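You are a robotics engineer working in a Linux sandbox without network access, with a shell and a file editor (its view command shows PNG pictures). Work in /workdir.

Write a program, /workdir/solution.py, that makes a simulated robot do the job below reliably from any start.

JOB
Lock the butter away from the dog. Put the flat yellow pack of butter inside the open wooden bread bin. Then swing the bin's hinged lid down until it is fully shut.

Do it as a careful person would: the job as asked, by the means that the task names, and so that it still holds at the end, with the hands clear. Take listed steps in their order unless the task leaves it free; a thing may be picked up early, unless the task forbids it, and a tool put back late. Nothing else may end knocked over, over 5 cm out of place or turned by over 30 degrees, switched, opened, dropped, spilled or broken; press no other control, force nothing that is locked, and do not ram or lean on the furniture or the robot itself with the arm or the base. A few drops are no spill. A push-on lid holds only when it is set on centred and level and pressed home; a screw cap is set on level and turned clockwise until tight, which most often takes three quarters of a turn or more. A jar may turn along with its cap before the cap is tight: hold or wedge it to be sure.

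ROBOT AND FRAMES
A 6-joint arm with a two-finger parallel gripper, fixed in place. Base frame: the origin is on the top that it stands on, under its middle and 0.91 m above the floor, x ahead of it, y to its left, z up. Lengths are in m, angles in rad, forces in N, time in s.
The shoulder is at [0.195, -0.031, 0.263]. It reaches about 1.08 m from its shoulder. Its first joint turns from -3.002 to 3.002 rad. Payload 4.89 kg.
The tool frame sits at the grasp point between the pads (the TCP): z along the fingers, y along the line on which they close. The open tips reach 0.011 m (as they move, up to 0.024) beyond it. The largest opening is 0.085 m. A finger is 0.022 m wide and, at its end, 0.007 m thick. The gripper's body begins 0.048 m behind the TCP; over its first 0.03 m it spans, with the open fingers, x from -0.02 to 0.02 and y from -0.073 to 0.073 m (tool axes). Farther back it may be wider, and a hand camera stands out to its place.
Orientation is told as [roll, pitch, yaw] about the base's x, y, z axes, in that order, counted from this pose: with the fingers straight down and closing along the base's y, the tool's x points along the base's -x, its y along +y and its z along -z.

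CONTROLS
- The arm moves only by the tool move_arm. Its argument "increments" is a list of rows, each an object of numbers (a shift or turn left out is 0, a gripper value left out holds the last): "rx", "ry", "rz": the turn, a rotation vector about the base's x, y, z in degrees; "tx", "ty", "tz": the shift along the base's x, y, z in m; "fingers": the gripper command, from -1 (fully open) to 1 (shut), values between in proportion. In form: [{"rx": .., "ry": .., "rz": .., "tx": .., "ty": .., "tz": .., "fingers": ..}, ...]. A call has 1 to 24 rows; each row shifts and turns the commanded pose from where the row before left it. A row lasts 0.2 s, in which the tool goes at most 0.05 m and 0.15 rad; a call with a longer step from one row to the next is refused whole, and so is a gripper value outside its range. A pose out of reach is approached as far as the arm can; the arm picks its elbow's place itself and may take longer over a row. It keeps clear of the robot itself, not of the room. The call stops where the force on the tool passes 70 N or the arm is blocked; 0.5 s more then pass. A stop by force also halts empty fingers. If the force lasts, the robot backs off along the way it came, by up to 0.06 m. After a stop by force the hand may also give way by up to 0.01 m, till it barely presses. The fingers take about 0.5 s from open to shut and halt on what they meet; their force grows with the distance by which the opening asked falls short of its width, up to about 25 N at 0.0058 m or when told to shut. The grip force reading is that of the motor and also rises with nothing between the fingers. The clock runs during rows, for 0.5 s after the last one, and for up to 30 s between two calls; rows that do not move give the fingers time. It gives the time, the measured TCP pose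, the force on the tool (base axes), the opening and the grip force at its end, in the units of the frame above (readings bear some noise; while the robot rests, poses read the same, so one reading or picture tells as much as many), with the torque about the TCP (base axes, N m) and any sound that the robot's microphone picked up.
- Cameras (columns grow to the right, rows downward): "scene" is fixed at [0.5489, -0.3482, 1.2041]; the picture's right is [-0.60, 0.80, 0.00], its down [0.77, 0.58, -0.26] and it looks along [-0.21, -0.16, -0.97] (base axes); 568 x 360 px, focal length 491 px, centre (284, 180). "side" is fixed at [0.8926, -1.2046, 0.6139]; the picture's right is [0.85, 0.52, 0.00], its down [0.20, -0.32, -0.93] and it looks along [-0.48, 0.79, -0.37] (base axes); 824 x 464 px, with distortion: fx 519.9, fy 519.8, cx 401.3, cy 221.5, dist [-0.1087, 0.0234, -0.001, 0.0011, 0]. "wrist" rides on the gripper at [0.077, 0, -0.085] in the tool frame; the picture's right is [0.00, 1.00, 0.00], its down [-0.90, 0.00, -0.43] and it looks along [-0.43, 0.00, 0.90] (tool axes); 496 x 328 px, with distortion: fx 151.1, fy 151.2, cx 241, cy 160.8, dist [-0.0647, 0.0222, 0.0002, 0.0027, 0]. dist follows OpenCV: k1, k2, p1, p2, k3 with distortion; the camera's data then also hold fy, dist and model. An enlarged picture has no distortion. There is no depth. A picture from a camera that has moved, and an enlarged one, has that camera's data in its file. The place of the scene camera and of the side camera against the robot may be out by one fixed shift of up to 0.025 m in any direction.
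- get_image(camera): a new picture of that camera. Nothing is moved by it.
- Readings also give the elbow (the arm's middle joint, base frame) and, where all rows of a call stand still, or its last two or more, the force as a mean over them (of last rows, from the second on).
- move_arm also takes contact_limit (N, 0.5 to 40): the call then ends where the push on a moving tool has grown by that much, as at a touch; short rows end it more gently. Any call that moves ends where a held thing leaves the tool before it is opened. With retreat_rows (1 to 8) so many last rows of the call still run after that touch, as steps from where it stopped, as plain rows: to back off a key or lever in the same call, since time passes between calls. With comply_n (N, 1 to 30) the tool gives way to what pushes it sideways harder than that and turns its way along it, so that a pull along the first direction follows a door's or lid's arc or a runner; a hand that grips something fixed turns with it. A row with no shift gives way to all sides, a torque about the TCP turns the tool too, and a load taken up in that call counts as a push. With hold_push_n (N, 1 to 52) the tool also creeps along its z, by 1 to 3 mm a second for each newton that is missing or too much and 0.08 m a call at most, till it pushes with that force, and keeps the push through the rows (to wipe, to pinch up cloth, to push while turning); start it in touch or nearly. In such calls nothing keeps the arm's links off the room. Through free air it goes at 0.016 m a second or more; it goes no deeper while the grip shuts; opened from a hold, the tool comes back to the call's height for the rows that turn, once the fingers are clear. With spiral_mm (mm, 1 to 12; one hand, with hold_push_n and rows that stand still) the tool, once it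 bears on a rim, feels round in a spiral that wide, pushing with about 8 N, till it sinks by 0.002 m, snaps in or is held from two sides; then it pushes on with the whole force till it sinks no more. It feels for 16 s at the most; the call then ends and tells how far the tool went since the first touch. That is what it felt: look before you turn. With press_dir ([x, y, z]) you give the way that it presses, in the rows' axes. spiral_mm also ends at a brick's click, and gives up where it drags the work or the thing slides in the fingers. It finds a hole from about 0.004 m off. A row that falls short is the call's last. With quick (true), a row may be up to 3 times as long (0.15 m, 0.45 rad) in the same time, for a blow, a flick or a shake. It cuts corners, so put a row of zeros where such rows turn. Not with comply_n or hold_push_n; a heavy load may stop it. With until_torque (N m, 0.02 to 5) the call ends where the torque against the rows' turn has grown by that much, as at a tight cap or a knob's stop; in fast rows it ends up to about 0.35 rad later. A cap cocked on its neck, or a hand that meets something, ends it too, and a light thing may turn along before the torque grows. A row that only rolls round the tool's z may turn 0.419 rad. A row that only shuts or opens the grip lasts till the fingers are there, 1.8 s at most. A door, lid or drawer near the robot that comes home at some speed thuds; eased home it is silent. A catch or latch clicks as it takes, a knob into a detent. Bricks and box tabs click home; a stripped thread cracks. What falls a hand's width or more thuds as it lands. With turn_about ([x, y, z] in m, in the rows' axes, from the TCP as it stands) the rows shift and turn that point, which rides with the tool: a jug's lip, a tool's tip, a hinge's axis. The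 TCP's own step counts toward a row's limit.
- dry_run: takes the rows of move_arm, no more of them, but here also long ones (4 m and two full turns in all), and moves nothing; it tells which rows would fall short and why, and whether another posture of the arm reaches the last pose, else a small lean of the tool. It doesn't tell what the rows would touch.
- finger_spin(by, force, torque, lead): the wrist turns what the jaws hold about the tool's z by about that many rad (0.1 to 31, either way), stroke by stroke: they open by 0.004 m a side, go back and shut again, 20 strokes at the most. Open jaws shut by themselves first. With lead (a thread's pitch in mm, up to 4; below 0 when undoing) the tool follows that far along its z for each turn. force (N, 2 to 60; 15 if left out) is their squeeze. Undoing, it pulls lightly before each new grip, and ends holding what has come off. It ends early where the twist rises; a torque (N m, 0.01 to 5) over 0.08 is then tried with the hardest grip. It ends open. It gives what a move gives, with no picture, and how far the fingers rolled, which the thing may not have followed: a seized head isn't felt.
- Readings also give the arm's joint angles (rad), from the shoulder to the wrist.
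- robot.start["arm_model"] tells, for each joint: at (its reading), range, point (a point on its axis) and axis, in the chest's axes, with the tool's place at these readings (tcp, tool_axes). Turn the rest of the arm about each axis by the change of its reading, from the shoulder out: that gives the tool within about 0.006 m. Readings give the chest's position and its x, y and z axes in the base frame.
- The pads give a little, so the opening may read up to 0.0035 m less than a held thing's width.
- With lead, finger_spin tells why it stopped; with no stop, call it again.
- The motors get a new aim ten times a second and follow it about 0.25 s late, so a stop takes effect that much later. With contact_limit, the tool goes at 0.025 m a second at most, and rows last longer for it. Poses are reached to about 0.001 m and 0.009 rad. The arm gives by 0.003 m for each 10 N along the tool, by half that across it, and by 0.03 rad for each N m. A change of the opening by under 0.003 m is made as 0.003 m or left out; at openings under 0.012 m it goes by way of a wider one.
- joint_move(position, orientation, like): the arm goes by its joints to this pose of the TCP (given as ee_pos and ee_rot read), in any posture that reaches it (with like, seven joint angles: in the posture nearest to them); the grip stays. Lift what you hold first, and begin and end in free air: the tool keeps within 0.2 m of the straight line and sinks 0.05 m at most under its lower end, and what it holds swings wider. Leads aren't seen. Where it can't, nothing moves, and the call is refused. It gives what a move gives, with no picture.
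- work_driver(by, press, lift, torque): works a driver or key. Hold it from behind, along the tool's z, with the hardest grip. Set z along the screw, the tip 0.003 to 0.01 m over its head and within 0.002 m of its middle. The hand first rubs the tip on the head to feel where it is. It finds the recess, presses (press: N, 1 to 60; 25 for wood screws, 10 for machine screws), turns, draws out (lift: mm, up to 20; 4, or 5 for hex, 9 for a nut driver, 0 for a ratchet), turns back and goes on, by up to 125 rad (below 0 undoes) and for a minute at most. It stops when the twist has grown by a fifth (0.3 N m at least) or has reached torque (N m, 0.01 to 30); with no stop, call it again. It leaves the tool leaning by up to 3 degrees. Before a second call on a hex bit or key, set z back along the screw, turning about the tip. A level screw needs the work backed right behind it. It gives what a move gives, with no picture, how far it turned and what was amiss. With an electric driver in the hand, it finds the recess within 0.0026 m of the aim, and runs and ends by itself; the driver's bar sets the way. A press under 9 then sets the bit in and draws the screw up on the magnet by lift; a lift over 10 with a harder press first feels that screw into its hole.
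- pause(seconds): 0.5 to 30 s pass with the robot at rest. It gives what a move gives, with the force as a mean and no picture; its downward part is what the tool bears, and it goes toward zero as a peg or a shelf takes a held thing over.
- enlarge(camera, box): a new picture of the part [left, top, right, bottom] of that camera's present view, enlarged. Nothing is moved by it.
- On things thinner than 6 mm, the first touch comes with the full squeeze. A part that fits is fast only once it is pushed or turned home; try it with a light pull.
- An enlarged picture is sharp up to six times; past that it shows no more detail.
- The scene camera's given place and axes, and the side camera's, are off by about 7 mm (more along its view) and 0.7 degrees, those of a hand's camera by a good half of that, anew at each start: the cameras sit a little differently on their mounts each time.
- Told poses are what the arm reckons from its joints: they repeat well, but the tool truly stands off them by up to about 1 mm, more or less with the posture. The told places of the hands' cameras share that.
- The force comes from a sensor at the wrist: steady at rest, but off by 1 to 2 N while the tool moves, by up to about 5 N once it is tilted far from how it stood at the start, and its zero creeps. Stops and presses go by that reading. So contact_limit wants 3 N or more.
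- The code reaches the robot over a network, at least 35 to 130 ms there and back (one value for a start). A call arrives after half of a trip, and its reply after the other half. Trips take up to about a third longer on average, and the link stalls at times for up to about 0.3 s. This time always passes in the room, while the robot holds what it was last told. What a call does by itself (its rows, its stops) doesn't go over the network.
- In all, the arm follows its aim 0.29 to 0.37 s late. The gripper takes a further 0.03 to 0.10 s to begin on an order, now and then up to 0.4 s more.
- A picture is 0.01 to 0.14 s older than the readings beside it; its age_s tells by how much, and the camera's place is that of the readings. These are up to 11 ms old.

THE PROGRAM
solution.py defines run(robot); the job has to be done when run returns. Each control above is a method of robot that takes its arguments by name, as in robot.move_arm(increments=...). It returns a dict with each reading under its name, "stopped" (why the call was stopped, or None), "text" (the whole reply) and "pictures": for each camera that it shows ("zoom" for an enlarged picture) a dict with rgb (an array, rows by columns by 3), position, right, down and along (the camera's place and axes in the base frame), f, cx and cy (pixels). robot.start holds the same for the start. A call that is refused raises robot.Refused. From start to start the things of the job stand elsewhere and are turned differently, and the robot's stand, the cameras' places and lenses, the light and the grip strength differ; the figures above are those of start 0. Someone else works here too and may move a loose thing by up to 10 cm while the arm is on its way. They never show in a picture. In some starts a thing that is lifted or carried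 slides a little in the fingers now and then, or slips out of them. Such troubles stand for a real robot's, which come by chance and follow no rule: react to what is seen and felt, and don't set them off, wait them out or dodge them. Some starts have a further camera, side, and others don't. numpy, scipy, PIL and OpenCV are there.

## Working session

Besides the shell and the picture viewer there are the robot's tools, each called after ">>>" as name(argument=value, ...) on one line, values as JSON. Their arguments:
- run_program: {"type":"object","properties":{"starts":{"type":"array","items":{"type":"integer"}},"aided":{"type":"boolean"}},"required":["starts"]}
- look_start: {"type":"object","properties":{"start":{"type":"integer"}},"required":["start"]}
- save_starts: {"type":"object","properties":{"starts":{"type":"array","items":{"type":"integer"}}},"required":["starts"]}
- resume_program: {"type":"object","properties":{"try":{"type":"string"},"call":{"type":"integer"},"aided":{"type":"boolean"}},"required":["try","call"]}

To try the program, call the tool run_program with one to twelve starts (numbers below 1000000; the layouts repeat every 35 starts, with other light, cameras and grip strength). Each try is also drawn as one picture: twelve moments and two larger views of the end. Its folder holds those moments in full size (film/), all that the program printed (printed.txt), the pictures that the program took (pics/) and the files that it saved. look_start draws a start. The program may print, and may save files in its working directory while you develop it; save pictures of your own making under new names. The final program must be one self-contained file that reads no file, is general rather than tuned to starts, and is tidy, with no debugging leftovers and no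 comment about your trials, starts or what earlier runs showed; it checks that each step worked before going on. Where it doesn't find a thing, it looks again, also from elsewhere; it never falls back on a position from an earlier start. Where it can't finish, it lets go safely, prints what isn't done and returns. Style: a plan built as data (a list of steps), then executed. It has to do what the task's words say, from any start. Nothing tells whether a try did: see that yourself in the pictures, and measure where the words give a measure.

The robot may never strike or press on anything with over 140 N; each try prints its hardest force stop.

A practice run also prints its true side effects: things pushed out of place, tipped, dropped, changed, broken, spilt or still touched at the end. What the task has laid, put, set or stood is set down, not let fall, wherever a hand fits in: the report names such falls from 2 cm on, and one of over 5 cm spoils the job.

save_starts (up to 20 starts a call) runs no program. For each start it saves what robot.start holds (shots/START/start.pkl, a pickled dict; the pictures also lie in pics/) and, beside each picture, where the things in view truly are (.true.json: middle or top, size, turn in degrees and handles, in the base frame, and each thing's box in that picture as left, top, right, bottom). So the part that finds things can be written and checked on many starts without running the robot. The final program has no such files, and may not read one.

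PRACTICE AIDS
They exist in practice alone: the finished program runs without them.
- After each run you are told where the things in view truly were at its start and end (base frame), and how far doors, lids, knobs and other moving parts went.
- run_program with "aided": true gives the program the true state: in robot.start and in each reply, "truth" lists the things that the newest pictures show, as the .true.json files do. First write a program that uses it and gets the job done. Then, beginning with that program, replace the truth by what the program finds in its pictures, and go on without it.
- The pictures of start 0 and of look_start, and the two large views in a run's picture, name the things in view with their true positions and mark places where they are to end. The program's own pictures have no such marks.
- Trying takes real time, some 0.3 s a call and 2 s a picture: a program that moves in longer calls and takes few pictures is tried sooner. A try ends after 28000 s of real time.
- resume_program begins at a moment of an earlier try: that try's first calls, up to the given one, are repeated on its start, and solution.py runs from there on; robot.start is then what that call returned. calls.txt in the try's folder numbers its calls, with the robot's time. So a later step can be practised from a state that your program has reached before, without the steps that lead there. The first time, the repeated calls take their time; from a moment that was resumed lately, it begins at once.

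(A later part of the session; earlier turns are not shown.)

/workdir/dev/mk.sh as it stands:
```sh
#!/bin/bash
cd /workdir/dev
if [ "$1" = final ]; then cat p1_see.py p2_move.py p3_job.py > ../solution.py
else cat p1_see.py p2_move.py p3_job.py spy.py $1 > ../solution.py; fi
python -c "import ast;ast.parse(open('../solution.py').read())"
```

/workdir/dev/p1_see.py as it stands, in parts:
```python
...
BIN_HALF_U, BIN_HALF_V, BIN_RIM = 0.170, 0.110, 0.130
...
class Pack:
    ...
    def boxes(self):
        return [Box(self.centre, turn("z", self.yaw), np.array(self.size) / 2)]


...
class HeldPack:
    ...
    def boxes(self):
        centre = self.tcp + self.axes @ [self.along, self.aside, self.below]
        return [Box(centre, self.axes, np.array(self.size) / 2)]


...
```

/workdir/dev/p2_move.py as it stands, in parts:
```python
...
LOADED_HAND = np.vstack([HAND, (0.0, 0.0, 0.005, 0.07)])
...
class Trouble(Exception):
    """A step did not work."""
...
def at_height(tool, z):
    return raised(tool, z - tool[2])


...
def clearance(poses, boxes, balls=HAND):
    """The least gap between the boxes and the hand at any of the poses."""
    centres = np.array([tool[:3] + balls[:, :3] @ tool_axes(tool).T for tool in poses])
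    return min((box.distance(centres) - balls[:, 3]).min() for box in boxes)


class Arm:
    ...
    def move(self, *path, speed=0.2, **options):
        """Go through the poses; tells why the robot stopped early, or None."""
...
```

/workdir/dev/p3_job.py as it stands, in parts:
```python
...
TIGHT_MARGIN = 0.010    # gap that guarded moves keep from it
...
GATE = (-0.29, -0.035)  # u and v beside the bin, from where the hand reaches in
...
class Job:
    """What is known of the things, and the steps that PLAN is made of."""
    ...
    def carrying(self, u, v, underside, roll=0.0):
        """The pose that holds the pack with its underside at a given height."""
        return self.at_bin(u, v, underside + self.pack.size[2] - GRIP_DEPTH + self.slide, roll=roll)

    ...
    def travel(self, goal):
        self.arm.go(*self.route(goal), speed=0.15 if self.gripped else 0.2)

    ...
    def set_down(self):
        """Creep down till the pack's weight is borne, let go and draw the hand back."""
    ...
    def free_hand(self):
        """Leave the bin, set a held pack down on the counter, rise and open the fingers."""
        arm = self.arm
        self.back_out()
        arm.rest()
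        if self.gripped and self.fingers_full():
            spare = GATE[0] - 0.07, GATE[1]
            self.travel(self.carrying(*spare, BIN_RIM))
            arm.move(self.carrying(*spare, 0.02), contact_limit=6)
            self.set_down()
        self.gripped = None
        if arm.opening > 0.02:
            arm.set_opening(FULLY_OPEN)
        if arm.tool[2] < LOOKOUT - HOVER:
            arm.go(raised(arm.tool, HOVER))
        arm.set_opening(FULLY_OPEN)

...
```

>>> run_program(starts=[8,43,78,104,139], aided=true)

```text
start 8: the program ran to its end; ended at 117 s after 73 calls; force stops 0; side effects: none; picture: runs/048_start8/film.png
truly, at the start (base frame, m): salted butter box middle [0.304, 0.153, 0.023], turned -110.0 degrees; bread bin inside top [0.608, 0.594, 0.012], turned 45.0 degrees; bread bin lid middle [0.548, 0.654, 0.253], turned to 80.0 degrees (shut 0.0, open 88.0)
truly, at the end (base frame, m): salted butter box middle [0.598, 0.59, 0.047], turned -134.0 degrees; bread bin inside top [0.608, 0.594, 0.012], turned 45.0 degrees; bread bin lid middle [0.609, 0.593, 0.138], turned to -0.0 degrees (shut 0.0, open 88.0); spray trigger middle [0.275, 0.615, 0.213], turned to -0.0 degrees (shut 0.0, open 22.0); lavender stalk middle [0.198, 0.697, 0.314], turned 44.0 degrees; succulent tray middle [0.288, 0.762, 0.239], turned 45.0 degrees; red ribbon bow middle [0.185, 0.643, 0.235], turned 45.0 degrees; kitchen spray bottle middle [0.299, 0.639, 0.134], turned 45.0 degrees; bread bin middle [0.608, 0.594, 0.065], turned 45.0 degrees; slice of bread middle [0.556, 0.54, 0.019]; white brush pot middle [0.177, 0.714, 0.263], turned 45.0 degrees; plant food dropper bottle middle [0.318, 0.841, 0.265], turned 45.0 degrees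; short lavender stalk middle [0.159, 0.718, 0.297], turned 45.0 degrees; black paint brush middle [0.166, 0.731, 0.301], turned 42.0 degrees; white ginger jar middle [0.201, 0.806, 0.293], turned 45.0 degrees; soap plunger middle [0.513, 0.859, 0.151], slid to -0.0 (shut 0.0, open 0.014)
truly, parts that move: bread bin lid turns from 0 (shut) to 88 (open) degrees: 80 at the start, -0 to 80 on the way, -0 at the end; spray trigger turns from 0 (shut) to 22 (open) degrees: -0 at the start, -0 to -0 on the way, -0 at the end; soap plunger slides from 0 (shut) to 14 (open) mm: -0 at the start, -0 to -0 on the way, -0 at the end
Done: the butter is in the bread bin and the lid is shut.

start 43: the program ran to its end; ended at 116 s after 65 calls; force stops 0; side effects: none; picture: runs/048_start43/film.png
truly, at the start (base frame, m): salted butter box middle [0.304, 0.153, 0.023], turned -110.0 degrees; bread bin inside top [0.608, 0.594, 0.012], turned 45.0 degrees; bread bin lid middle [0.548, 0.654, 0.253], turned to 80.0 degrees (shut 0.0, open 88.0)
truly, at the end (base frame, m): salted butter box middle [0.597, 0.589, 0.047], turned -135.0 degrees; bread bin inside top [0.608, 0.594, 0.012], turned 45.0 degrees; bread bin lid middle [0.609, 0.593, 0.138], turned to -0.0 degrees (shut 0.0, open 88.0); spray trigger middle [0.276, 0.615, 0.213], turned to -0.0 degrees (shut 0.0, open 22.0); lavender stalk middle [0.198, 0.697, 0.314], turned 44.0 degrees; succulent tray middle [0.289, 0.762, 0.239], turned 45.0 degrees; red ribbon bow middle [0.185, 0.643, 0.235], turned 45.0 degrees; kitchen spray bottle middle [0.299, 0.638, 0.134], turned 45.0 degrees; bread bin middle [0.608, 0.594, 0.065], turned 45.0 degrees; slice of bread middle [0.556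, 0.54, 0.019]; white brush pot middle [0.177, 0.714, 0.263], turned 45.0 degrees; plant food dropper bottle middle [0.318, 0.841, 0.265], turned 45.0 degrees; short lavender stalk middle [0.159, 0.718, 0.297], turned 45.0 degrees; black paint brush middle [0.166, 0.731, 0.301], turned 42.0 degrees; white ginger jar middle [0.201, 0.806, 0.293], turned 45.0 degrees
truly, parts that move: bread bin lid turns from 0 (shut) to 88 (open) degrees: 80 at the start, -0 to 80 on the way, -0 at the end; spray trigger turns from 0 (shut) to 22 (open) degrees: -0 at the start, -0 to -0 on the way, -0 at the end; soap plunger slides from 0 (shut) to 14 (open) mm: -0 at the start, -0 to -0 on the way, -0 at the end; left cupboard right door turns from 0 (shut) to 100 (open) degrees: 0 at the start, 0 to 0 on the way, 0 at the end; window top drawer slides from 0 (shut) to 420 (open) mm: 0 at the start, 0 to 0 on the way, 0 at the end; window second drawer slides from 0 (shut) to 420 (open) mm: 0 at the start, 0 to 0 on the way, 0 at the end
Done: the butter is in the bread bin and the lid is shut.

start 78: the program ran to its end; ended at 116 s after 70 calls; force stops 0; side effects: none; picture: runs/048_start78/film.png
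truly, at the start (base frame, m): salted butter box middle [0.304, 0.153, 0.023], turned -110.0 degrees; bread bin inside top [0.608, 0.594, 0.012], turned 45.0 degrees; bread bin lid middle [0.548, 0.654, 0.253], turned to 80.0 degrees (shut 0.0, open 88.0); lavender stalk middle [0.198, 0.697, 0.314], turned 44.0 degrees; extractor wall switch middle [-0.113, 0.355, 0.174], turned to -9.0 degrees (shut -9.0, open 9.0); short lavender stalk middle [0.159, 0.718, 0.297], turned 45.0 degrees; red ribbon bow middle [0.185, 0.643, 0.235], turned 45.0 degrees; black paint brush middle [0.166, 0.731, 0.301], turned 42.0 degrees
truly, at the end (base frame, m): salted butter box middle [0.6, 0.591, 0.047], turned -134.0 degrees; bread bin inside top [0.608, 0.594, 0.012], turned 45.0 degrees; bread bin lid middle [0.609, 0.593, 0.138], turned to -0.0 degrees (shut 0.0, open 88.0); spray trigger middle [0.275, 0.615, 0.213], turned to -0.0 degrees (shut 0.0, open 22.0); lavender stalk middle [0.198, 0.697, 0.314], turned 44.0 degrees; succulent tray middle [0.288, 0.762, 0.239], turned 45.0 degrees; red ribbon bow middle [0.185, 0.643, 0.235], turned 45.0 degrees; kitchen spray bottle middle [0.299, 0.639, 0.134], turned 45.0 degrees; bread bin middle [0.608, 0.594, 0.065], turned 45.0 degrees; slice of bread middle [0.556, 0.54, 0.019]; plant food dropper bottle middle [0.318, 0.841, 0.265], turned 45.0 degrees; white brush pot middle [0.177, 0.714, 0.263], turned 45.0 degrees; short lavender stalk middle [0.159, 0.718, 0.297], turned 45.0 degrees; black paint brush middle [0.166, 0.731, 0.301], turned 42.0 degrees; white ginger jar middle [0.201, 0.806, 0.293], turned 45.0 degrees; soap plunger middle [0.513, 0.859, 0.151], slid to -0.0 (shut 0.0, open 0.014)
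truly, parts that move: bread bin lid turns from 0 (shut) to 88 (open) degrees: 80 at the start, -0 to 80 on the way, -0 at the end; extractor wall switch turns from -9 (shut) to 9 (open) degrees: -9 at the start, -9 to -9 on the way, -9 at the end; soap plunger slides from 0 (shut) to 14 (open) mm: -0 at the start, -0 to -0 on the way, -0 at the end; spray trigger turns from 0 (shut) to 22 (open) degrees: -0 at the start, -0 to -0 on the way, -0 at the end
Done: the butter is in the bread bin and the lid is shut.

start 104: the program ran to its end; ended at 226 s after 170 calls; force stops 0; side effects: none; picture: runs/048_start104/film.png
truly, at the start (base frame, m): salted butter box middle [0.281, 0.153, 0.023], turned -53.0 degrees; bread bin inside top [0.644, 0.629, 0.012], turned 45.0 degrees; bread bin lid middle [0.584, 0.689, 0.253], turned to 80.0 degrees (shut 0.0, open 88.0); extractor wall switch middle [-0.077, 0.39, 0.174], turned to -9.0 degrees (shut -9.0, open 9.0); back door socket right switch middle [-0.202, 0.266, 0.199], turned to -9.0 degrees (shut -9.0, open 9.0); back door socket left switch middle [-0.215, 0.253, 0.199], turned to -9.0 degrees (shut -9.0, open 9.0); red ribbon bow middle [0.22, 0.678, 0.235], turned 45.0 degrees; lavender stalk middle [0.233, 0.732, 0.314], turned 44.0 degrees; short lavender stalk middle [0.195, 0.753, 0.297], turned 45.0 degrees; garden notebook middle [0.03, 0.349, 0.004], turned 53.0 degrees; black paint brush middle [0.202, 0.766, 0.301], turned 42.0 degrees
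truly, at the end (base frame, m): salted butter box middle [0.633, 0.624, 0.047], turned -134.0 degrees; bread bin inside top [0.644, 0.629, 0.012], turned 45.0 degrees; bread bin lid middle [0.645, 0.628, 0.138], turned to -0.0 degrees (shut 0.0, open 88.0); spray trigger middle [0.311, 0.65, 0.213], turned to -0.0 degrees (shut 0.0, open 22.0); lavender stalk middle [0.233, 0.732, 0.314], turned 44.0 degrees; succulent tray middle [0.324, 0.798, 0.239], turned 45.0 degrees; red ribbon bow middle [0.22, 0.678, 0.235], turned 45.0 degrees; kitchen spray bottle middle [0.335, 0.674, 0.134], turned 45.0 degrees; bread bin middle [0.644, 0.629, 0.065], turned 45.0 degrees; slice of bread middle [0.591, 0.576, 0.019]; white brush pot middle [0.212, 0.749, 0.263], turned 45.0 degrees; plant food dropper bottle middle [0.354, 0.877, 0.265], turned 45.0 degrees; short lavender stalk middle [0.195, 0.753, 0.297], turned 45.0 degrees; black paint brush middle [0.202, 0.766, 0.301], turned 42.0 degrees; white ginger jar middle [0.236, 0.841, 0.293], turned 45.0 degrees
truly, parts that move: bread bin lid turns from 0 (shut) to 88 (open) degrees: 80 at the start, -0 to 80 on the way, -0 at the end; extractor wall switch turns from -9 (shut) to 9 (open) degrees: -9 at the start, -9 to -9 on the way, -9 at the end; back door socket right switch turns from -9 (shut) to 9 (open) degrees: -9 at the start, -9 to -9 on the way, -9 at the end; back door socket left switch turns from -9 (shut) to 9 (open) degrees: -9 at the start, -9 to -9 on the way, -9 at the end; spray trigger turns from 0 (shut) to 22 (open) degrees: -0 at the start, -0 to -0 on the way, -0 at the end; soap plunger slides from 0 (shut) to 14 (open) mm: -0 at the start, -0 to -0 on the way, -0 at the end
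Could not carry the pack to the bin: stopped in row 8: the held thing left the tool.
Could not lay the pack into the bin: stopped in row 4: the held thing left the tool.
Could not lift the pack: stopped in row 4: the held thing left the tool.
Could not lift the pack: stopped in row 4: the held thing left the tool.
Could not lift the pack: stopped in row 4: the held thing left the tool.
Could not free the hand: stopped in row 1: the held thing left the tool.
Done: the butter is in the bread bin and the lid is shut.

start 139: the program ran to its end; ended at 196 s after 126 calls; force stops 0; side effects: none; picture: runs/048_start139/film.png
truly, at the start (base frame, m): salted butter box middle [0.281, 0.153, 0.023], turned -53.0 degrees; bread bin inside top [0.643, 0.629, 0.012], turned 45.0 degrees; bread bin lid middle [0.584, 0.689, 0.253], turned to 80.0 degrees (shut 0.0, open 88.0); lavender stalk middle [0.233, 0.732, 0.314], turned 44.0 degrees; short lavender stalk middle [0.195, 0.753, 0.297], turned 45.0 degrees; black paint brush middle [0.201, 0.766, 0.301], turned 42.0 degrees; red ribbon bow middle [0.22, 0.678, 0.235], turned 45.0 degrees; white brush pot middle [0.212, 0.75, 0.263], turned 45.0 degrees; extractor wall switch middle [-0.077, 0.39, 0.174], turned to -9.0 degrees (shut -9.0, open 9.0)
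truly, at the end (base frame, m): salted butter box middle [0.634, 0.626, 0.047], turned -135.0 degrees; bread bin inside top [0.643, 0.629, 0.012], turned 45.0 degrees; bread bin lid middle [0.645, 0.628, 0.138], turned to -0.0 degrees (shut 0.0, open 88.0); spray trigger middle [0.311, 0.65, 0.213], turned to -0.0 degrees (shut 0.0, open 22.0); lavender stalk middle [0.233, 0.732, 0.314], turned 44.0 degrees; succulent tray middle [0.324, 0.798, 0.239], turned 45.0 degrees; red ribbon bow middle [0.22, 0.678, 0.235], turned 45.0 degrees; kitchen spray bottle middle [0.334, 0.674, 0.134], turned 45.0 degrees; bread bin middle [0.643, 0.629, 0.065], turned 45.0 degrees; slice of bread middle [0.591, 0.576, 0.019]; plant food dropper bottle middle [0.354, 0.877, 0.265], turned 45.0 degrees; white brush pot middle [0.212, 0.75, 0.263], turned 45.0 degrees; short lavender stalk middle [0.195, 0.753, 0.297], turned 45.0 degrees; black paint brush middle [0.201, 0.766, 0.301], turned 42.0 degrees; white ginger jar middle [0.236, 0.841, 0.293], turned 45.0 degrees; soap plunger middle [0.548, 0.894, 0.151], slid to -0.0 (shut 0.0, open 0.014)
truly, parts that move: bread bin lid turns from 0 (shut) to 88 (open) degrees: 80 at the start, -0 to 80 on the way, -0 at the end; extractor wall switch turns from -9 (shut) to 9 (open) degrees: -9 at the start, -9 to -9 on the way, -9 at the end; spray trigger turns from 0 (shut) to 22 (open) degrees: -0 at the start, -0 to -0 on the way, -0 at the end; left cupboard right door turns from 0 (shut) to 100 (open) degrees: 0 at the start, 0 to 0 on the way, 0 at the end; soap plunger slides from 0 (shut) to 14 (open) mm: -0 at the start, -0 to -0 on the way, -0 at the end
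Could not lift the pack: the pack has slid too far out of the fingers.
Could not free the hand: stopped in row 9: the held thing left the tool.
Could not lay the pack into the bin: stopped in row 5: the held thing left the tool.
Done: the butter is in the bread bin and the lid is shut.
```

```bash
cd /workdir; for s in 104 139; do echo == $s; grep -E " grip | lift | carry | put_in | free_hand|set_down|PRINT|SEE held|make_room.* 24 " runs/048_start$s/log.txt | grep -v picture | cut -c1-200; done | head -150
```

```text
== 104
26 make_room move_ 24 t 24.5 [0.2878, 0.1441, 0.0714] [0.0, -0.51, 2.37] F [1.1, 0.0, -0.9] w 0.0 B [0.281, 0.153, 0.023] -53.0 tilt 0 rel [14 -2 48] lid 80.0
29 make_room move_ 24 t 31.9 [0.3698, 0.2276, 0.0711] [0.01, -0.5, 2.37] F [-0.7, -3.3, 6.3] w 0.0 B [0.359, 0.233, 0.022] -53.0 tilt 0 rel [14  3 49] lid 80.0
30 make_room move_ 24 t 37.4 [0.451, 0.3116, 0.0711] [-0.0, -0.5, 2.37] F [-1.6, -3.2, 6.3] w 0.0 B [0.436, 0.316, 0.022] -67.0 tilt 0 rel [11  7 50] lid 80.0
45 grip move_ 3 t 56.4 [0.4092, 0.3731, 0.0253] [0.0, -0.0, 1.97] F [0.1, -0.3, 0.0] w 0.0653 B [0.408, 0.375, 0.023] -67.0 tilt 0 rel [-2  0  2] lid 80.0
  SEE held along 0.9 aside 0.4 below 1.8
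47 lift move_ 4 t 58.0 [0.4094, 0.3726, 0.0954] [0.0, -0.0, 1.97] F [0.1, -0.1, -2.9] w 0.0653 B [0.408, 0.375, 0.093] -67.0 tilt 0 rel [-3  0  2] lid 80.0
  SEE held along 0.7 aside 0.2 below 1.4
49 carry move_ 11 t 60.2 [0.4476, 0.3928, 0.1599] [0.0, 0.0, 1.14] F [0.3, -0.1, -0.2] w 0.0 B [0.437, 0.387, 0.023] -99.0 tilt 0 lid 80.0 heard: thud stopped in row 8: the held thing left the tool
PRINT Could not carry the pack to the bin: stopped in row 8: the held thing left the tool.
50 free_hand pause 0 t 61.3 [0.4477, 0.3928, 0.1598] [0.0, 0.0, 1.13] F [-0.1, 0.2, -0.4] w 0.0 B [0.437, 0.387, 0.023] -99.0 tilt 0 lid 80.0
51 free_hand move_ 2 t 62.4 [0.4471, 0.3926, 0.23] [0.0, 0.0, 1.14] F [-0.2, 0.2, -0.5] w 0.0 B [0.437, 0.387, 0.023] -99.0 tilt 0 lid 80.0
52 free_hand move_ 3 t 64.2 [0.4471, 0.3926, 0.2296] [0.0, 0.0, 1.14] F [0.0, 0.2, -0.4] w 0.0853 B [0.437, 0.387, 0.023] -99.0 tilt 0 lid 80.0
65 grip move_ 3 t 79.4 [0.4368, 0.3852, 0.0246] [-0.0, 0.0, 1.4] F [-0.1, 0.0, -0.1] w 0.0653 B [0.437, 0.387, 0.023] -99.0 tilt 0 rel [-2  0  2] lid 80.0
  SEE held along 0.9 aside -0.1 below 2.3
67 lift move_ 4 t 81.0 [0.4367, 0.3856, 0.0939] [-0.0, 0.0, 1.4] F [0.1, 0.2, -2.6] w 0.0653 B [0.437, 0.388, 0.092] -99.0 tilt 0 rel [-2  0  2] lid 80.0
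  SEE held along 0.8 aside -0.1 below 1.7
69 carry move_ 7 t 83.2 [0.462, 0.4006, 0.1859] [-0.0, -0.0, 0.8] F [-0.1, -0.3, -2.8] w 0.0653 B [0.464, 0.402, 0.184] -134.0 tilt 0 rel [-2  0  2] lid 80.0
  SEE held along -0.1 aside 0.1 below 1.6
71 put_in move_ 9 t 84.8 [0.5285, 0.4693, 0.1856] [0.02, 0.0, 0.8] F [0.0, -0.3, -0.4] w 0.0 B [0.491, 0.43, 0.023] -136.0 tilt 0 lid 80.0 heard: thud stopped in row 4: the held thing left the tool
PRINT Could not lay the pack into the bin: stopped in row 4: the held thing left the tool.
73 free_hand pause 0 t 87.6 [0.462, 0.4008, 0.1858] [-0.0, -0.01, 0.8] F [0.2, 0.0, 0.0] w 0.0 B [0.491, 0.43, 0.023] -136.0 tilt 0 lid 80.0
74 free_hand move_ 2 t 88.7 [0.4618, 0.4007, 0.2563] [-0.0, -0.01, 0.8] F [0.0, 0.0, -0.1] w 0.0 B [0.491, 0.43, 0.023] -136.0 tilt 0 lid 80.0
75 free_hand move_ 3 t 90.5 [0.4618, 0.4007, 0.2563] [-0.0, -0.01, 0.8] F [-0.2, -0.1, -0.1] w 0.0853 B [0.491, 0.43, 0.023] -136.0 tilt 0 lid 80.0
89 grip move_ 3 t 105.0 [0.4911, 0.4304, 0.0251] [0.01, 0.0, 0.78] F [0.5, 0.3, 0.3] w 0.0653 B [0.491, 0.43, 0.023] -136.0 tilt 0 rel [0 0 2] lid 80.0
  SEE held along 2.4 aside -0.6 below 1.1
91 lift move_ 4 t 106.7 [0.4911, 0.4307, 0.095] [0.0, 0.0, 0.78] F [0.1, 0.1, -0.1] w 0.0143 B [0.492, 0.43, 0.023] -135.0 tilt 0 lid 80.0 stopped in row 4: the held thing left the tool
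PRINT Could not lift the pack: stopped in row 4: the held thing left the tool.
92 free_hand pause 0 t 107.8 [0.491, 0.4305, 0.095] [0.0, 0.0, 0.78] F [0.2, 0.2, 0.1] w 0.0 B [0.492, 0.43, 0.023] -135.0 tilt 0 lid 80.0
93 free_hand move_ 2 t 108.9 [0.491, 0.4308, 0.1651] [0.0, 0.0, 0.78] F [0.1, 0.0, -0.2] w 0.0 B [0.492, 0.43, 0.023] -135.0 tilt 0 lid 80.0
94 free_hand move_ 3 t 110.8 [0.4911, 0.4309, 0.1652] [0.0, 0.0, 0.78] F [0.1, 0.0, -0.3] w 0.0853 B [0.492, 0.43, 0.023] -135.0 tilt 0 lid 80.0
106 grip move_ 3 t 123.7 [0.4904, 0.43, 0.0256] [-0.0, -0.0, 0.79] F [0.3, 0.2, 0.2] w 0.0649 B [0.491, 0.43, 0.023] -135.0 tilt 0 rel [0 0 3] lid 80.0
  SEE held along 1.9 aside -0.1 below 1.2
108 lift move_ 4 t 125.5 [0.4908, 0.4302, 0.0948] [-0.0, 0.0, 0.79] F [0.8, -0.1, -0.3] w 0.0 B [0.49, 0.43, 0.023] -135.0 tilt 0 lid 80.0 stopped in row 4: the held thing left the tool
PRINT Could not lift the pack: stopped in row 4: the held thing left the tool.
109 free_hand pause 0 t 126.6 [0.4907, 0.4302, 0.0947] [0.0, 0.0, 0.79] F [0.5, 0.0, -0.3] w 0.0 B [0.49, 0.43, 0.023] -135.0 tilt 0 lid 80.0
110 free_hand move_ 2 t 127.7 [0.4902, 0.43, 0.1649] [-0.0, 0.0, 0.79] F [0.0, 0.1, 0.1] w 0.0 B [0.49, 0.43, 0.023] -135.0 tilt 0 lid 80.0
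111 free_hand move_ 3 t 129.6 [0.4903, 0.4301, 0.1647] [-0.0, 0.0, 0.79] F [0.1, -0.1, 0.0] w 0.0853 B [0.49, 0.43, 0.023] -135.0 tilt 0 lid 80.0
123 grip move_ 3 t 142.4 [0.4889, 0.4295, 0.0251] [0.0, 0.0, 0.79] F [-0.5, -0.7, 0.7] w 0.0649 B [0.49, 0.43, 0.023] -135.0 tilt 0 rel [-1  0  2] lid 80.0
  SEE held along 1.2 aside 0.4 below 0.6
125 lift move_ 4 t 144.3 [0.4887, 0.4304, 0.0949] [0.0, -0.0, 0.79] F [0.4, 0.0, -0.3] w 0.016 B [0.489, 0.431, 0.023] -135.0 tilt 0 lid 80.0 stopped in row 4: the held thing left the tool
PRINT Could not lift the pack: stopped in row 4: the held thing left the tool.
126 free_hand pause 0 t 145.4 [0.4887, 0.4305, 0.0951] [0.0, -0.0, 0.79] F [0.6, -0.1, 0.0] w 0.0 B [0.489, 0.431, 0.023] -135.0 tilt 0 lid 80.0
127 free_hand move_ 2 t 146.0 [0.4891, 0.4304, 0.1046] [0.0, -0.0, 0.79] F [0.2, -0.1, -0.3] w 0.0 B [0.489, 0.431, 0.023] -135.0 tilt 0 lid 80.0 stopped in row 1: the held thing left the tool
PRINT Could not free the hand: stopped in row 1: the held thing left the tool.
128 free_hand pause 0 t 147.1 [0.489, 0.4304, 0.1045] [0.0, -0.0, 0.79] F [0.3, 0.0, -0.5] w 0.0 B [0.489, 0.431, 0.023] -135.0 tilt 0 lid 80.0
129 free_hand move_ 2 t 148.2 [0.4884, 0.4301, 0.1746] [0.0, -0.0, 0.79] F [0.3, -0.2, -0.3] w 0.0 B [0.489, 0.431, 0.023] -135.0 tilt 0 lid 80.0
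130 free_hand move_ 3 t 150.1 [0.4885, 0.4303, 0.175] [0.0, -0.0, 0.79] F [0.2, 0.0, 0.0] w 0.0847 B [0.489, 0.431, 0.023] -135.0 tilt 0 lid 80.0
142 grip move_ 3 t 163.0 [0.4883, 0.4313, 0.0254] [0.0, 0.0, 0.79] F [-0.4, -0.5, 0.4] w 0.0653 B [0.489, 0.431, 0.023] -135.0 tilt 0 rel [ 0 -1  2] lid 80.0
  SEE held along 2.0 aside -0.2 below 1.3
144 lift move_ 4 t 164.6 [0.4884, 0.4313, 0.0951] [0.0, 0.0, 0.79] F [0.1, 0.1, -2.3] w 0.0653 B [0.489, 0.432, 0.092] -135.0 tilt 0 rel [-1  0  3] lid 80.0
  SEE held along 1.5 aside 0.4 below 2.5
146 carry move_ 7 t 166.8 [0.4625, 0.4009, 0.1865] [0.0, -0.0, 0.8] F [0.3, -0.4, -2.2] w 0.0653 B [0.463, 0.401, 0.184] -134.0 tilt 0 rel [0 0 3] lid 80.0
  SEE held along 1.5 aside 0.4 below 2.7
148 put_in move_ 9 t 169.4 [0.6369, 0.5799, 0.1863] [0.06, -0.0, 0.8] F [0.4, -0.2, -2.3] w 0.0653 B [0.637, 0.58, 0.183] -134.0 tilt 3 rel [0 0 3] lid 80.0
  SEE held along 2.8 aside -0.1 below 0.5
150 put_in move_ 2 t 172.5 [0.6399, 0.5977, 0.1301] [0.06, -0.0, 0.79] F [0.5, 0.1, -2.4] w 0.0653 B [0.64, 0.598, 0.127] -135.0 tilt 3 rel [0 0 3] lid 80.0
151 put_in move_ 2 t 175.8 [0.6339, 0.6222, 0.0707] [0.06, -0.0, 0.8] F [0.2, -0.4, -2.6] w 0.0653 B [0.634, 0.623, 0.068] -134.0 tilt 3 rel [-1  0  3] lid 80.0
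152 set_down pause 0 t 176.9 [0.6339, 0.6221, 0.0707] [0.06, -0.0, 0.8] F [0.2, -0.3, -2.5] w 0.0653 B [0.634, 0.623, 0.068] -134.0 tilt 3 rel [-1  0  3] lid 80.0
153 set_down move_ 23 t 182.2 [0.6333, 0.6219, 0.0595] [0.06, -0.0, 0.8] F [0.2, -0.3, -2.1] w 0.0653 B [0.634, 0.622, 0.057] -134.0 tilt 3 rel [-1 -1  2] lid 80.0
154 set_down pause 0 t 183.2 [0.6334, 0.6219, 0.0596] [0.06, -0.0, 0.8] F [0.3, -0.2, -2.1] w 0.0653 B [0.634, 0.622, 0.057] -134.0 tilt 3 rel [ 0 -1  3] lid 80.0
155 set_down move_ 23 t 188.6 [0.6335, 0.6224, 0.0506] [0.06, -0.0, 0.8] F [0.5, 0.2, -0.7] w 0.0653 B [0.634, 0.623, 0.048] -134.0 tilt 3 rel [-1  0  3] lid 80.0 stopped in row 23: the force on the t
156 set_down move_ 3 t 190.1 [0.6335, 0.6224, 0.0505] [0.06, -0.0, 0.8] F [0.5, 0.1, -0.1] w 0.0785 B [0.633, 0.624, 0.047] -134.0 tilt 1 rel [-1  1  4] lid 79.9
158 set_down move_ 3 t 196.7 [0.4628, 0.4012, 0.1854] [0.0, 0.0, 0.8] F [0.2, 0.1, 0.2] w 0.0853 B [0.633, 0.624, 0.047] -134.0 tilt 1 lid 79.9
PRINT Done: the butter is in the bread bin and the lid is shut.
== 139
25 make_room move_ 24 t 23.9 [0.2863, 0.1489, 0.0709] [0.0, -0.5, 2.37] F [1.4, 0.7, 0.9] w 0.0 B [0.281, 0.153, 0.022] -53.0 tilt 0 rel [18  1 46] lid 80.0 stopped in row 24: the force on the tool ch
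27 make_room move_ 24 t 30.3 [0.3693, 0.2346, 0.0709] [0.01, -0.5, 2.36] F [-1.5, -2.3, 8.1] w 0.0 B [0.36, 0.236, 0.022] -67.0 tilt 0 rel [17  5 47] lid 80.0
28 make_room move_ 24 t 35.9 [0.4536, 0.321, 0.071] [0.01, -0.5, 2.35] F [-1.4, -2.5, 8.1] w 0.0 B [0.44, 0.321, 0.022] -75.0 tilt 0 rel [15  9 48] lid 80.0
40 grip move_ 3 t 53.0 [0.4412, 0.3223, 0.0257] [0.0, 0.0, 1.82] F [-0.1, 0.1, 0.5] w 0.0646 B [0.441, 0.322, 0.023] -76.0 tilt 0 rel [0 0 3] lid 80.0
  SEE held along 0.8 aside -0.7 below 12.0
42 lift move_ 4 t 54.7 [0.4411, 0.3223, 0.095] [0.0, 0.0, 1.82] F [0.0, -0.4, -2.8] w 0.0646 B [0.441, 0.321, 0.059] -76.0 tilt 0 rel [ 1  0 36] lid 80.0
  SEE held along 1.5 aside 0.1 below 42.3
PRINT Could not lift the pack: the pack has slid too far out of the fingers.
44 free_hand pause 0 t 55.9 [0.4411, 0.3223, 0.0948] [0.0, 0.0, 1.82] F [0.2, 0.0, -2.8] w 0.0646 B [0.441, 0.321, 0.059] -76.0 tilt 0 rel [ 1  0 36] lid 80.0
45 free_hand move_ 10 t 58.7 [0.4187, 0.3543, 0.1822] [0.0, -0.0, 0.84] F [0.0, -0.1, -0.2] w 0.0 B [0.424, 0.345, 0.023] -118.0 tilt 0 lid 80.0 heard: thud stopped in row 9: the held thing left the t
PRINT Could not free the hand: stopped in row 9: the held thing left the tool.
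46 free_hand pause 0 t 59.8 [0.4187, 0.3543, 0.1822] [0.0, -0.0, 0.84] F [0.3, -0.5, 0.1] w 0.0 B [0.424, 0.345, 0.023] -118.0 tilt 0 lid 80.0
47 free_hand move_ 2 t 60.9 [0.419, 0.3544, 0.2523] [-0.0, -0.0, 0.84] F [-0.1, -0.1, -0.1] w 0.0 B [0.424, 0.345, 0.023] -118.0 tilt 0 lid 80.0
48 free_hand move_ 3 t 62.8 [0.419, 0.3544, 0.2521] [0.0, -0.0, 0.84] F [-0.1, 0.1, -0.3] w 0.0851 B [0.424, 0.345, 0.023] -118.0 tilt 0 lid 80.0
59 grip move_ 3 t 75.3 [0.4271, 0.3463, 0.0258] [0.0, 0.0, 1.04] F [-0.1, -0.3, 3.4] w 0.0653 B [0.425, 0.344, 0.023] -119.0 tilt 0 rel [3 1 3] lid 80.0
  SEE held along 1.4 aside -0.7 below 11.3
61 lift move_ 4 t 77.0 [0.4266, 0.3462, 0.0951] [0.0, 0.0, 1.04] F [0.2, -0.4, -2.8] w 0.0653 B [0.425, 0.344, 0.092] -119.0 tilt 0 rel [3 0 3] lid 80.0
  SEE held along 1.1 aside -0.4 below 11.3
63 carry move_ 6 t 79.0 [0.4662, 0.4056, 0.1854] [0.0, -0.0, 0.8] F [-0.1, -0.3, -2.7] w 0.0653 B [0.464, 0.404, 0.182] -133.0 tilt 0 rel [3 0 3] lid 80.0
  SEE held along 0.8 aside 0.0 below 10.6
65 put_in move_ 9 t 80.7 [0.5476, 0.4891, 0.1855] [0.03, 0.0, 0.8] F [-0.2, -0.4, -0.1] w 0.0 B [0.506, 0.449, 0.023] -135.0 tilt 0 lid 80.0 heard: thud stopped in row 5: the held thing left the tool
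PRINT Could not lay the pack into the bin: stopped in row 5: the held thing left the tool.
67 free_hand pause 0 t 83.7 [0.4666, 0.406, 0.1855] [0.0, -0.0, 0.8] F [0.1, -0.4, 0.2] w 0.0 B [0.506, 0.449, 0.023] -135.0 tilt 0 lid 80.0
68 free_hand move_ 2 t 84.9 [0.466, 0.4056, 0.2554] [0.01, -0.0, 0.8] F [-0.3, 0.1, -0.2] w 0.0 B [0.506, 0.449, 0.023] -135.0 tilt 0 lid 80.0
69 free_hand move_ 3 t 86.8 [0.4661, 0.4057, 0.2552] [0.0, -0.0, 0.79] F [0.2, -0.1, 0.3] w 0.0851 B [0.506, 0.449, 0.023] -135.0 tilt 0 lid 80.0
81 make_room move_ 24 t 103.3 [0.5034, 0.4464, 0.0717] [-0.0, -0.5, 0.78] F [0.1, 0.7, 0.6] w 0.0 B [0.506, 0.449, 0.023] -135.0 tilt 0 rel [20  0 45] lid 80.0
84 make_room move_ 24 t 110.9 [0.4205, 0.3637, 0.0708] [-0.0, -0.51, 0.78] F [2.5, 3.0, 6.0] w 0.0 B [0.423, 0.366, 0.022] -135.0 tilt 0 rel [21  0 44] lid 80.0
97 grip move_ 3 t 131.4 [0.3587, 0.3004, 0.0245] [0.0, -0.0, 0.77] F [0.7, 0.2, 0.3] w 0.0653 B [0.356, 0.298, 0.023] -135.0 tilt 0 rel [4 0 1] lid 80.0
  SEE held along 1.7 aside -0.1 below 10.3
99 lift move_ 4 t 133.1 [0.3582, 0.3004, 0.0948] [0.0, 0.0, 0.77] F [0.1, -0.6, -2.7] w 0.0653 B [0.356, 0.298, 0.092] -135.0 tilt 0 rel [3 0 3] lid 80.0
  SEE held along 1.4 aside -0.0 below 10.4
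101 carry move_ 8 t 135.5 [0.4641, 0.4087, 0.1852] [0.0, 0.0, 0.78] F [0.3, 0.1, -2.6] w 0.0653 B [0.462, 0.407, 0.183] -135.0 tilt 0 rel [3 0 2] lid 80.0
  SEE held along 1.0 aside 0.2 below 9.8
103 put_in move_ 9 t 138.2 [0.6394, 0.5836, 0.1852] [0.06, -0.0, 0.78] F [0.1, 0.0, -2.3] w 0.0653 B [0.637, 0.582, 0.183] -135.0 tilt 3 rel [3 0 2] lid 80.0
  SEE held along 2.6 aside -0.1 below 7.8
105 put_in move_ 2 t 141.3 [0.645, 0.6027, 0.1329] [0.06, -0.0, 0.78] F [0.2, -0.5, -1.8] w 0.0653 B [0.643, 0.601, 0.131] -135.0 tilt 3 rel [3 0 2] lid 80.0
106 put_in move_ 2 t 144.7 [0.6379, 0.6264, 0.0722] [0.06, 0.01, 0.78] F [0.2, -0.4, -2.1] w 0.0653 B [0.635, 0.624, 0.07] -135.0 tilt 3 rel [4 0 2] lid 80.0
107 set_down pause 0 t 145.8 [0.6379, 0.6262, 0.0723] [0.06, 0.01, 0.78] F [0.3, -0.2, -2.0] w 0.0653 B [0.635, 0.624, 0.07] -135.0 tilt 3 rel [4 0 2] lid 80.0
108 set_down move_ 23 t 151.1 [0.6381, 0.6271, 0.0607] [0.06, 0.01, 0.78] F [0.2, 0.6, -1.7] w 0.0653 B [0.635, 0.625, 0.059] -135.0 tilt 3 rel [4 1 2] lid 80.0
109 set_down pause 0 t 152.2 [0.6381, 0.6272, 0.0608] [0.06, 0.01, 0.78] F [0.2, 0.4, -1.6] w 0.0653 B [0.635, 0.625, 0.059] -135.0 tilt 3 rel [4 0 2] lid 80.0
110 set_down move_ 23 t 157.5 [0.6379, 0.6268, 0.0496] [0.06, 0.0, 0.78] F [-0.2, -0.4, 0.5] w 0.0653 B [0.635, 0.625, 0.048] -135.0 tilt 3 rel [3 1 2] lid 80.0
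111 set_down pause 0 t 158.6 [0.6379, 0.6268, 0.0495] [0.06, 0.01, 0.78] F [0.1, -0.3, 0.6] w 0.0653 B [0.635, 0.625, 0.048] -135.0 tilt 3 rel [3 1 2] lid 80.0
112 set_down move_ 3 t 160.2 [0.6379, 0.6268, 0.0494] [0.06, 0.01, 0.79] F [0.1, -0.1, 0.6] w 0.0784 B [0.634, 0.626, 0.047] -135.0 tilt 0 rel [3 2 3] lid 80.0
114 set_down move_ 3 t 166.8 [0.4635, 0.4075, 0.185] [0.0, -0.0, 0.77] F [0.2, 0.1, -0.2] w 0.0851 B [0.634, 0.626, 0.047] -135.0 tilt 0 lid 80.0
PRINT Done: the butter is in the bread bin and the lid is shut.
```

```bash
cd /workdir/dev; python - <<'E'
s=open('p3_job.py').read()
old="""            spare = GATE[0] - 0.07, GATE[1]
            self.travel(self.carrying(*spare, BIN_RIM))
            arm.move(self.carrying(*spare, 0.02), contact_limit=6)
            self.set_down()
"""
new="""            low = self.carrying(*GATE, 0.02)[2]
            if clearance([at_height(arm.tool, low)], self.bin.boxes(), LOADED_HAND) < TIGHT_MARGIN:
                self.travel(self.carrying(GATE[0] - 0.07, GATE[1], BIN_RIM))
            arm.move(at_height(arm.tool, low), contact_limit=6)
            self.set_down()
"""
assert old in s
open('p3_job.py','w').write(s.replace(old,new))
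E
cat > x_slid.py <<'E'


_check = Job.check_hold
_count = [0]
def _forced(self):
    _check(self)
    _count[0] += 1
    if _count[0] in (1, 3):
        raise Trouble("forced")
Job.check_hold = _forced
_slide = Job.measure_slide
_once = [0]
def _forced2(self):
    _slide(self)
    if self.way_out and not _once[0]:
        _once[0] = 1
        raise Trouble("forced over the bin")
Job.measure_slide = _forced2
E
./mk.sh x_slid.py; grep -n "def boxes" -A16 p1_see.py
```

```text
78:    def boxes(self):
79-        return [Box(self.centre, turn("z", self.yaw), np.array(self.size) / 2)]
80-
81-
82-@dataclass
83-class HeldPack:
84-    """The pack between the fingers: its middle, counted from the TCP along its own axes."""
85-    tcp: np.ndarray
86-    axes: np.ndarray
87-    size: tuple
88-    along: float = 0.0
89-    aside: float = 0.0
90-    below: float = 0.0
91-
92-    STEPS = {"along": 0.006, "aside": 0.003, "below": 0.006}
93-
94:    def boxes(self):
95-        centre = self.tcp + self.axes @ [self.along, self.aside, self.below]
96-        return [Box(centre, self.axes, np.array(self.size) / 2)]
97-
98-
99-@dataclass
100-class Bin:
101-    x: float
102-    y: float
103-    yaw: float
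104-    lid: float = LID_OPEN
105-
106-    STEPS = {"x": 0.02, "y": 0.02, "yaw": 0.1, "lid": -0.1}
107-
108-    def __post_init__(self):
109-        self.lid = min(abs(self.lid), LID_STOP)
110-
--
125:    def boxes(self):
126-        body = Box(self.point(0, 0, BIN_RIM / 2), self.axes,
127-                   np.array([BIN_HALF_U, BIN_HALF_V, BIN_RIM / 2]))
128-        lid = Box(self.point(0, *on_lid(BIN_HALF_V, -BOARD / 2, self.lid)),
129-                  self.axes @ turn("x", -self.lid), np.array([BIN_HALF_U, BIN_HALF_V, BOARD / 2]))
130-        return [body, lid]
131-
132-
133-# -------------------------------------------------------------------------------------- seeing
134-
135-# What the hand may cover in its own camera: outlines in units of the focal length.
136-OPEN_HAND = np.array([(-2.0, 1.3), (-1.0, 0.36), (-0.62, 0.27), (-0.48, 0.07), (-0.28, 0.07),
137-                      (-0.28, 0.56), (0.28, 0.56), (0.28, 0.07), (0.48, 0.07), (0.62, 0.27),
138-                      (1.0, 0.36), (2.0, 1.3)])
139-PALM = np.array([(-2.0, 1.3), (-2.0, 0.56), (2.0, 0.56), (2.0, 1.3)])
140-
141-
```

>>> run_program(starts=[3,18,26], aided=true)

```text
start 3: the program ran to its end; ended at 267 s after 166 calls; force stops 0; side effects: none; picture: runs/049_start3/film.png
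truly, at the start (base frame, m): salted butter box middle [0.195, -0.315, 0.023], turned 38.0 degrees; bread bin inside top [0.665, -0.608, 0.012], turned -45.0 degrees; bread bin lid middle [0.725, -0.548, 0.253], turned to 80.0 degrees (shut 0.0, open 88.0); lavender stalk middle [0.768, -0.197, 0.314], turned -46.0 degrees; short lavender stalk middle [0.788, -0.159, 0.297], turned -45.0 degrees; extractor wall switch middle [0.425, 0.113, 0.174], turned to -9.0 degrees (shut -9.0, open 9.0); black paint brush middle [0.802, -0.166, 0.301], turned -48.0 degrees; red ribbon bow middle [0.714, -0.184, 0.235], turned -45.0 degrees; white brush pot middle [0.785, -0.176, 0.263], turned -45.0 degrees; spray trigger middle [0.686, -0.275, 0.213], turned to -0.0 degrees (shut 0.0, open 22.0)
truly, at the end (base frame, m): salted butter box middle [0.66, -0.598, 0.047], turned -45.0 degrees; bread bin inside top [0.665, -0.608, 0.012], turned -45.0 degrees; bread bin lid middle [0.664, -0.609, 0.138], turned to -0.0 degrees (shut 0.0, open 88.0); spray trigger middle [0.686, -0.275, 0.213], turned to -0.0 degrees (shut 0.0, open 22.0); lavender stalk middle [0.768, -0.197, 0.314], turned -46.0 degrees; succulent tray middle [0.833, -0.288, 0.239], turned -45.0 degrees; red ribbon bow middle [0.714, -0.184, 0.235], turned -45.0 degrees; kitchen spray bottle middle [0.709, -0.299, 0.134], turned -45.0 degrees; bread bin middle [0.665, -0.608, 0.065], turned -45.0 degrees; slice of bread middle [0.611, -0.556, 0.019]; white brush pot middle [0.785, -0.176, 0.263], turned -45.0 degrees; plant food dropper bottle middle [0.912, -0.318, 0.265], turned -45.0 degrees; short lavender stalk middle [0.788, -0.159, 0.297], turned -45.0 degrees; black paint brush middle [0.802, -0.166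, 0.301], turned -48.0 degrees; white ginger jar middle [0.877, -0.2, 0.293], turned -45.0 degrees; soap plunger middle [0.93, -0.513, 0.151], slid to -0.0 (shut 0.0, open 0.014)
truly, parts that move: bread bin lid turns from 0 (shut) to 88 (open) degrees: 80 at the start, -0 to 80 on the way, -0 at the end; extractor wall switch turns from -9 (shut) to 9 (open) degrees: -9 at the start, -9 to -9 on the way, -9 at the end; spray trigger turns from 0 (shut) to 22 (open) degrees: -0 at the start, -0 to -0 on the way, -0 at the end; soap plunger slides from 0 (shut) to 14 (open) mm: -0 at the start, -0 to -0 on the way, -0 at the end; window top drawer slides from 0 (shut) to 420 (open) mm: 0 at the start, 0 to 0 on the way, 0 at the end; window second drawer slides from 0 (shut) to 420 (open) mm: 0 at the start, 0 to 0 on the way, 0 at the end
Could not lift the pack: stopped in row 4: the held thing left the tool.
Could not lift the pack: forced.
Could not carry the pack to the bin: forced.
Could not lift the pack: stopped in row 4: the held thing left the tool.
Could not lay the pack into the bin: forced over the bin.
Done: the butter is in the bread bin and the lid is shut.

start 18: the program ran to its end; ended at 214 s after 131 calls; force stops 0; side effects: none; picture: runs/049_start18/film.png
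truly, at the start (base frame, m): salted butter box middle [0.409, -0.388, 0.023], turned 132.0 degrees; bread bin inside top [0.665, -0.679, 0.012], turned -45.0 degrees; bread bin lid middle [0.724, -0.619, 0.253], turned to 80.0 degrees (shut 0.0, open 88.0)
truly, at the end (base frame, m): salted butter box middle [0.656, -0.67, 0.047], turned 135.0 degrees; bread bin inside top [0.665, -0.679, 0.012], turned -45.0 degrees; bread bin lid middle [0.663, -0.68, 0.138], turned to -0.0 degrees (shut 0.0, open 88.0); spray trigger middle [0.686, -0.346, 0.213], turned to -0.0 degrees (shut 0.0, open 22.0); lavender stalk middle [0.768, -0.268, 0.314], turned -46.0 degrees; succulent tray middle [0.833, -0.359, 0.239], turned -45.0 degrees; red ribbon bow middle [0.713, -0.255, 0.235], turned -45.0 degrees; kitchen spray bottle middle [0.709, -0.37, 0.134], turned -45.0 degrees; bread bin middle [0.665, -0.679, 0.065], turned -45.0 degrees; slice of bread middle [0.611, -0.627, 0.019]; white brush pot middle [0.785, -0.247, 0.263], turned -45.0 degrees; plant food dropper bottle middle [0.912, -0.389, 0.265], turned -45.0 degrees; short lavender stalk middle [0.788, -0.23, 0.297], turned -45.0 degrees; black paint brush middle [0.801, -0.237, 0.301], turned -48.0 degrees; white ginger jar middle [0.877, -0.272, 0.293], turned -45.0 degrees; soap plunger middle [0.93, -0.584, 0.151], slid to -0.0 (shut 0.0, open 0.014)
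truly, parts that move: bread bin lid turns from 0 (shut) to 88 (open) degrees: 80 at the start, -0 to 80 on the way, -0 at the end; spray trigger turns from 0 (shut) to 22 (open) degrees: -0 at the start, -0 to -0 on the way, -0 at the end; extractor wall switch turns from -9 (shut) to 9 (open) degrees: -9 at the start, -9 to -9 on the way, -9 at the end; soap plunger slides from 0 (shut) to 14 (open) mm: -0 at the start, -0 to -0 on the way, -0 at the end
Could not lift the pack: forced.
Could not carry the pack to the bin: forced.
Could not lay the pack into the bin: forced over the bin.
Done: the butter is in the bread bin and the lid is shut.

start 26: the program ran to its end; ended at 254 s after 162 calls; force stops 0; side effects: none; picture: runs/049_start26/film.png
truly, at the start (base frame, m): salted butter box middle [0.344, -0.632, 0.023], turned 87.0 degrees; bread bin inside top [0.594, -0.608, 0.012], turned -45.0 degrees; bread bin lid middle [0.654, -0.548, 0.253], turned to 80.0 degrees (shut 0.0, open 88.0)
truly, at the end (base frame, m): bread bin inside top [0.594, -0.608, 0.012], turned -45.0 degrees; bread bin lid middle [0.593, -0.609, 0.138], turned to -0.0 degrees (shut 0.0, open 88.0); spray trigger middle [0.615, -0.275, 0.213], turned to -0.0 degrees (shut 0.0, open 22.0); lavender stalk middle [0.697, -0.197, 0.314], turned -46.0 degrees; succulent tray middle [0.762, -0.288, 0.239], turned -45.0 degrees; red ribbon bow middle [0.643, -0.184, 0.235], turned -45.0 degrees; kitchen spray bottle middle [0.639, -0.299, 0.134], turned -45.0 degrees; bread bin middle [0.594, -0.608, 0.065], turned -45.0 degrees; slice of bread middle [0.541, -0.556, 0.019]; white brush pot middle [0.714, -0.176, 0.263], turned -45.0 degrees;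 plant food dropper bottle middle [0.842, -0.318, 0.265], turned -45.0 degrees; short lavender stalk middle [0.718, -0.159, 0.297], turned -45.0 degrees; black paint brush middle [0.731, -0.166, 0.301], turned -48.0 degrees; white ginger jar middle [0.806, -0.2, 0.293], turned -45.0 degrees
truly, parts that move: bread bin lid turns from 0 (shut) to 88 (open) degrees: 80 at the start, -0 to 80 on the way, -0 at the end; soap plunger slides from 0 (shut) to 14 (open) mm: -0 at the start, -0 to -0 on the way, -0 at the end; spray trigger turns from 0 (shut) to 22 (open) degrees: -0 at the start, -0 to -0 on the way, -0 at the end; window top drawer slides from 0 (shut) to 420 (open) mm: 0 at the start, 0 to 0 on the way, 0 at the end
Could not lift the pack: forced.
Could not carry the pack to the bin: forced.
Could not lay the pack into the bin: forced over the bin.
Done: the butter is in the bread bin and the lid is shut.
```

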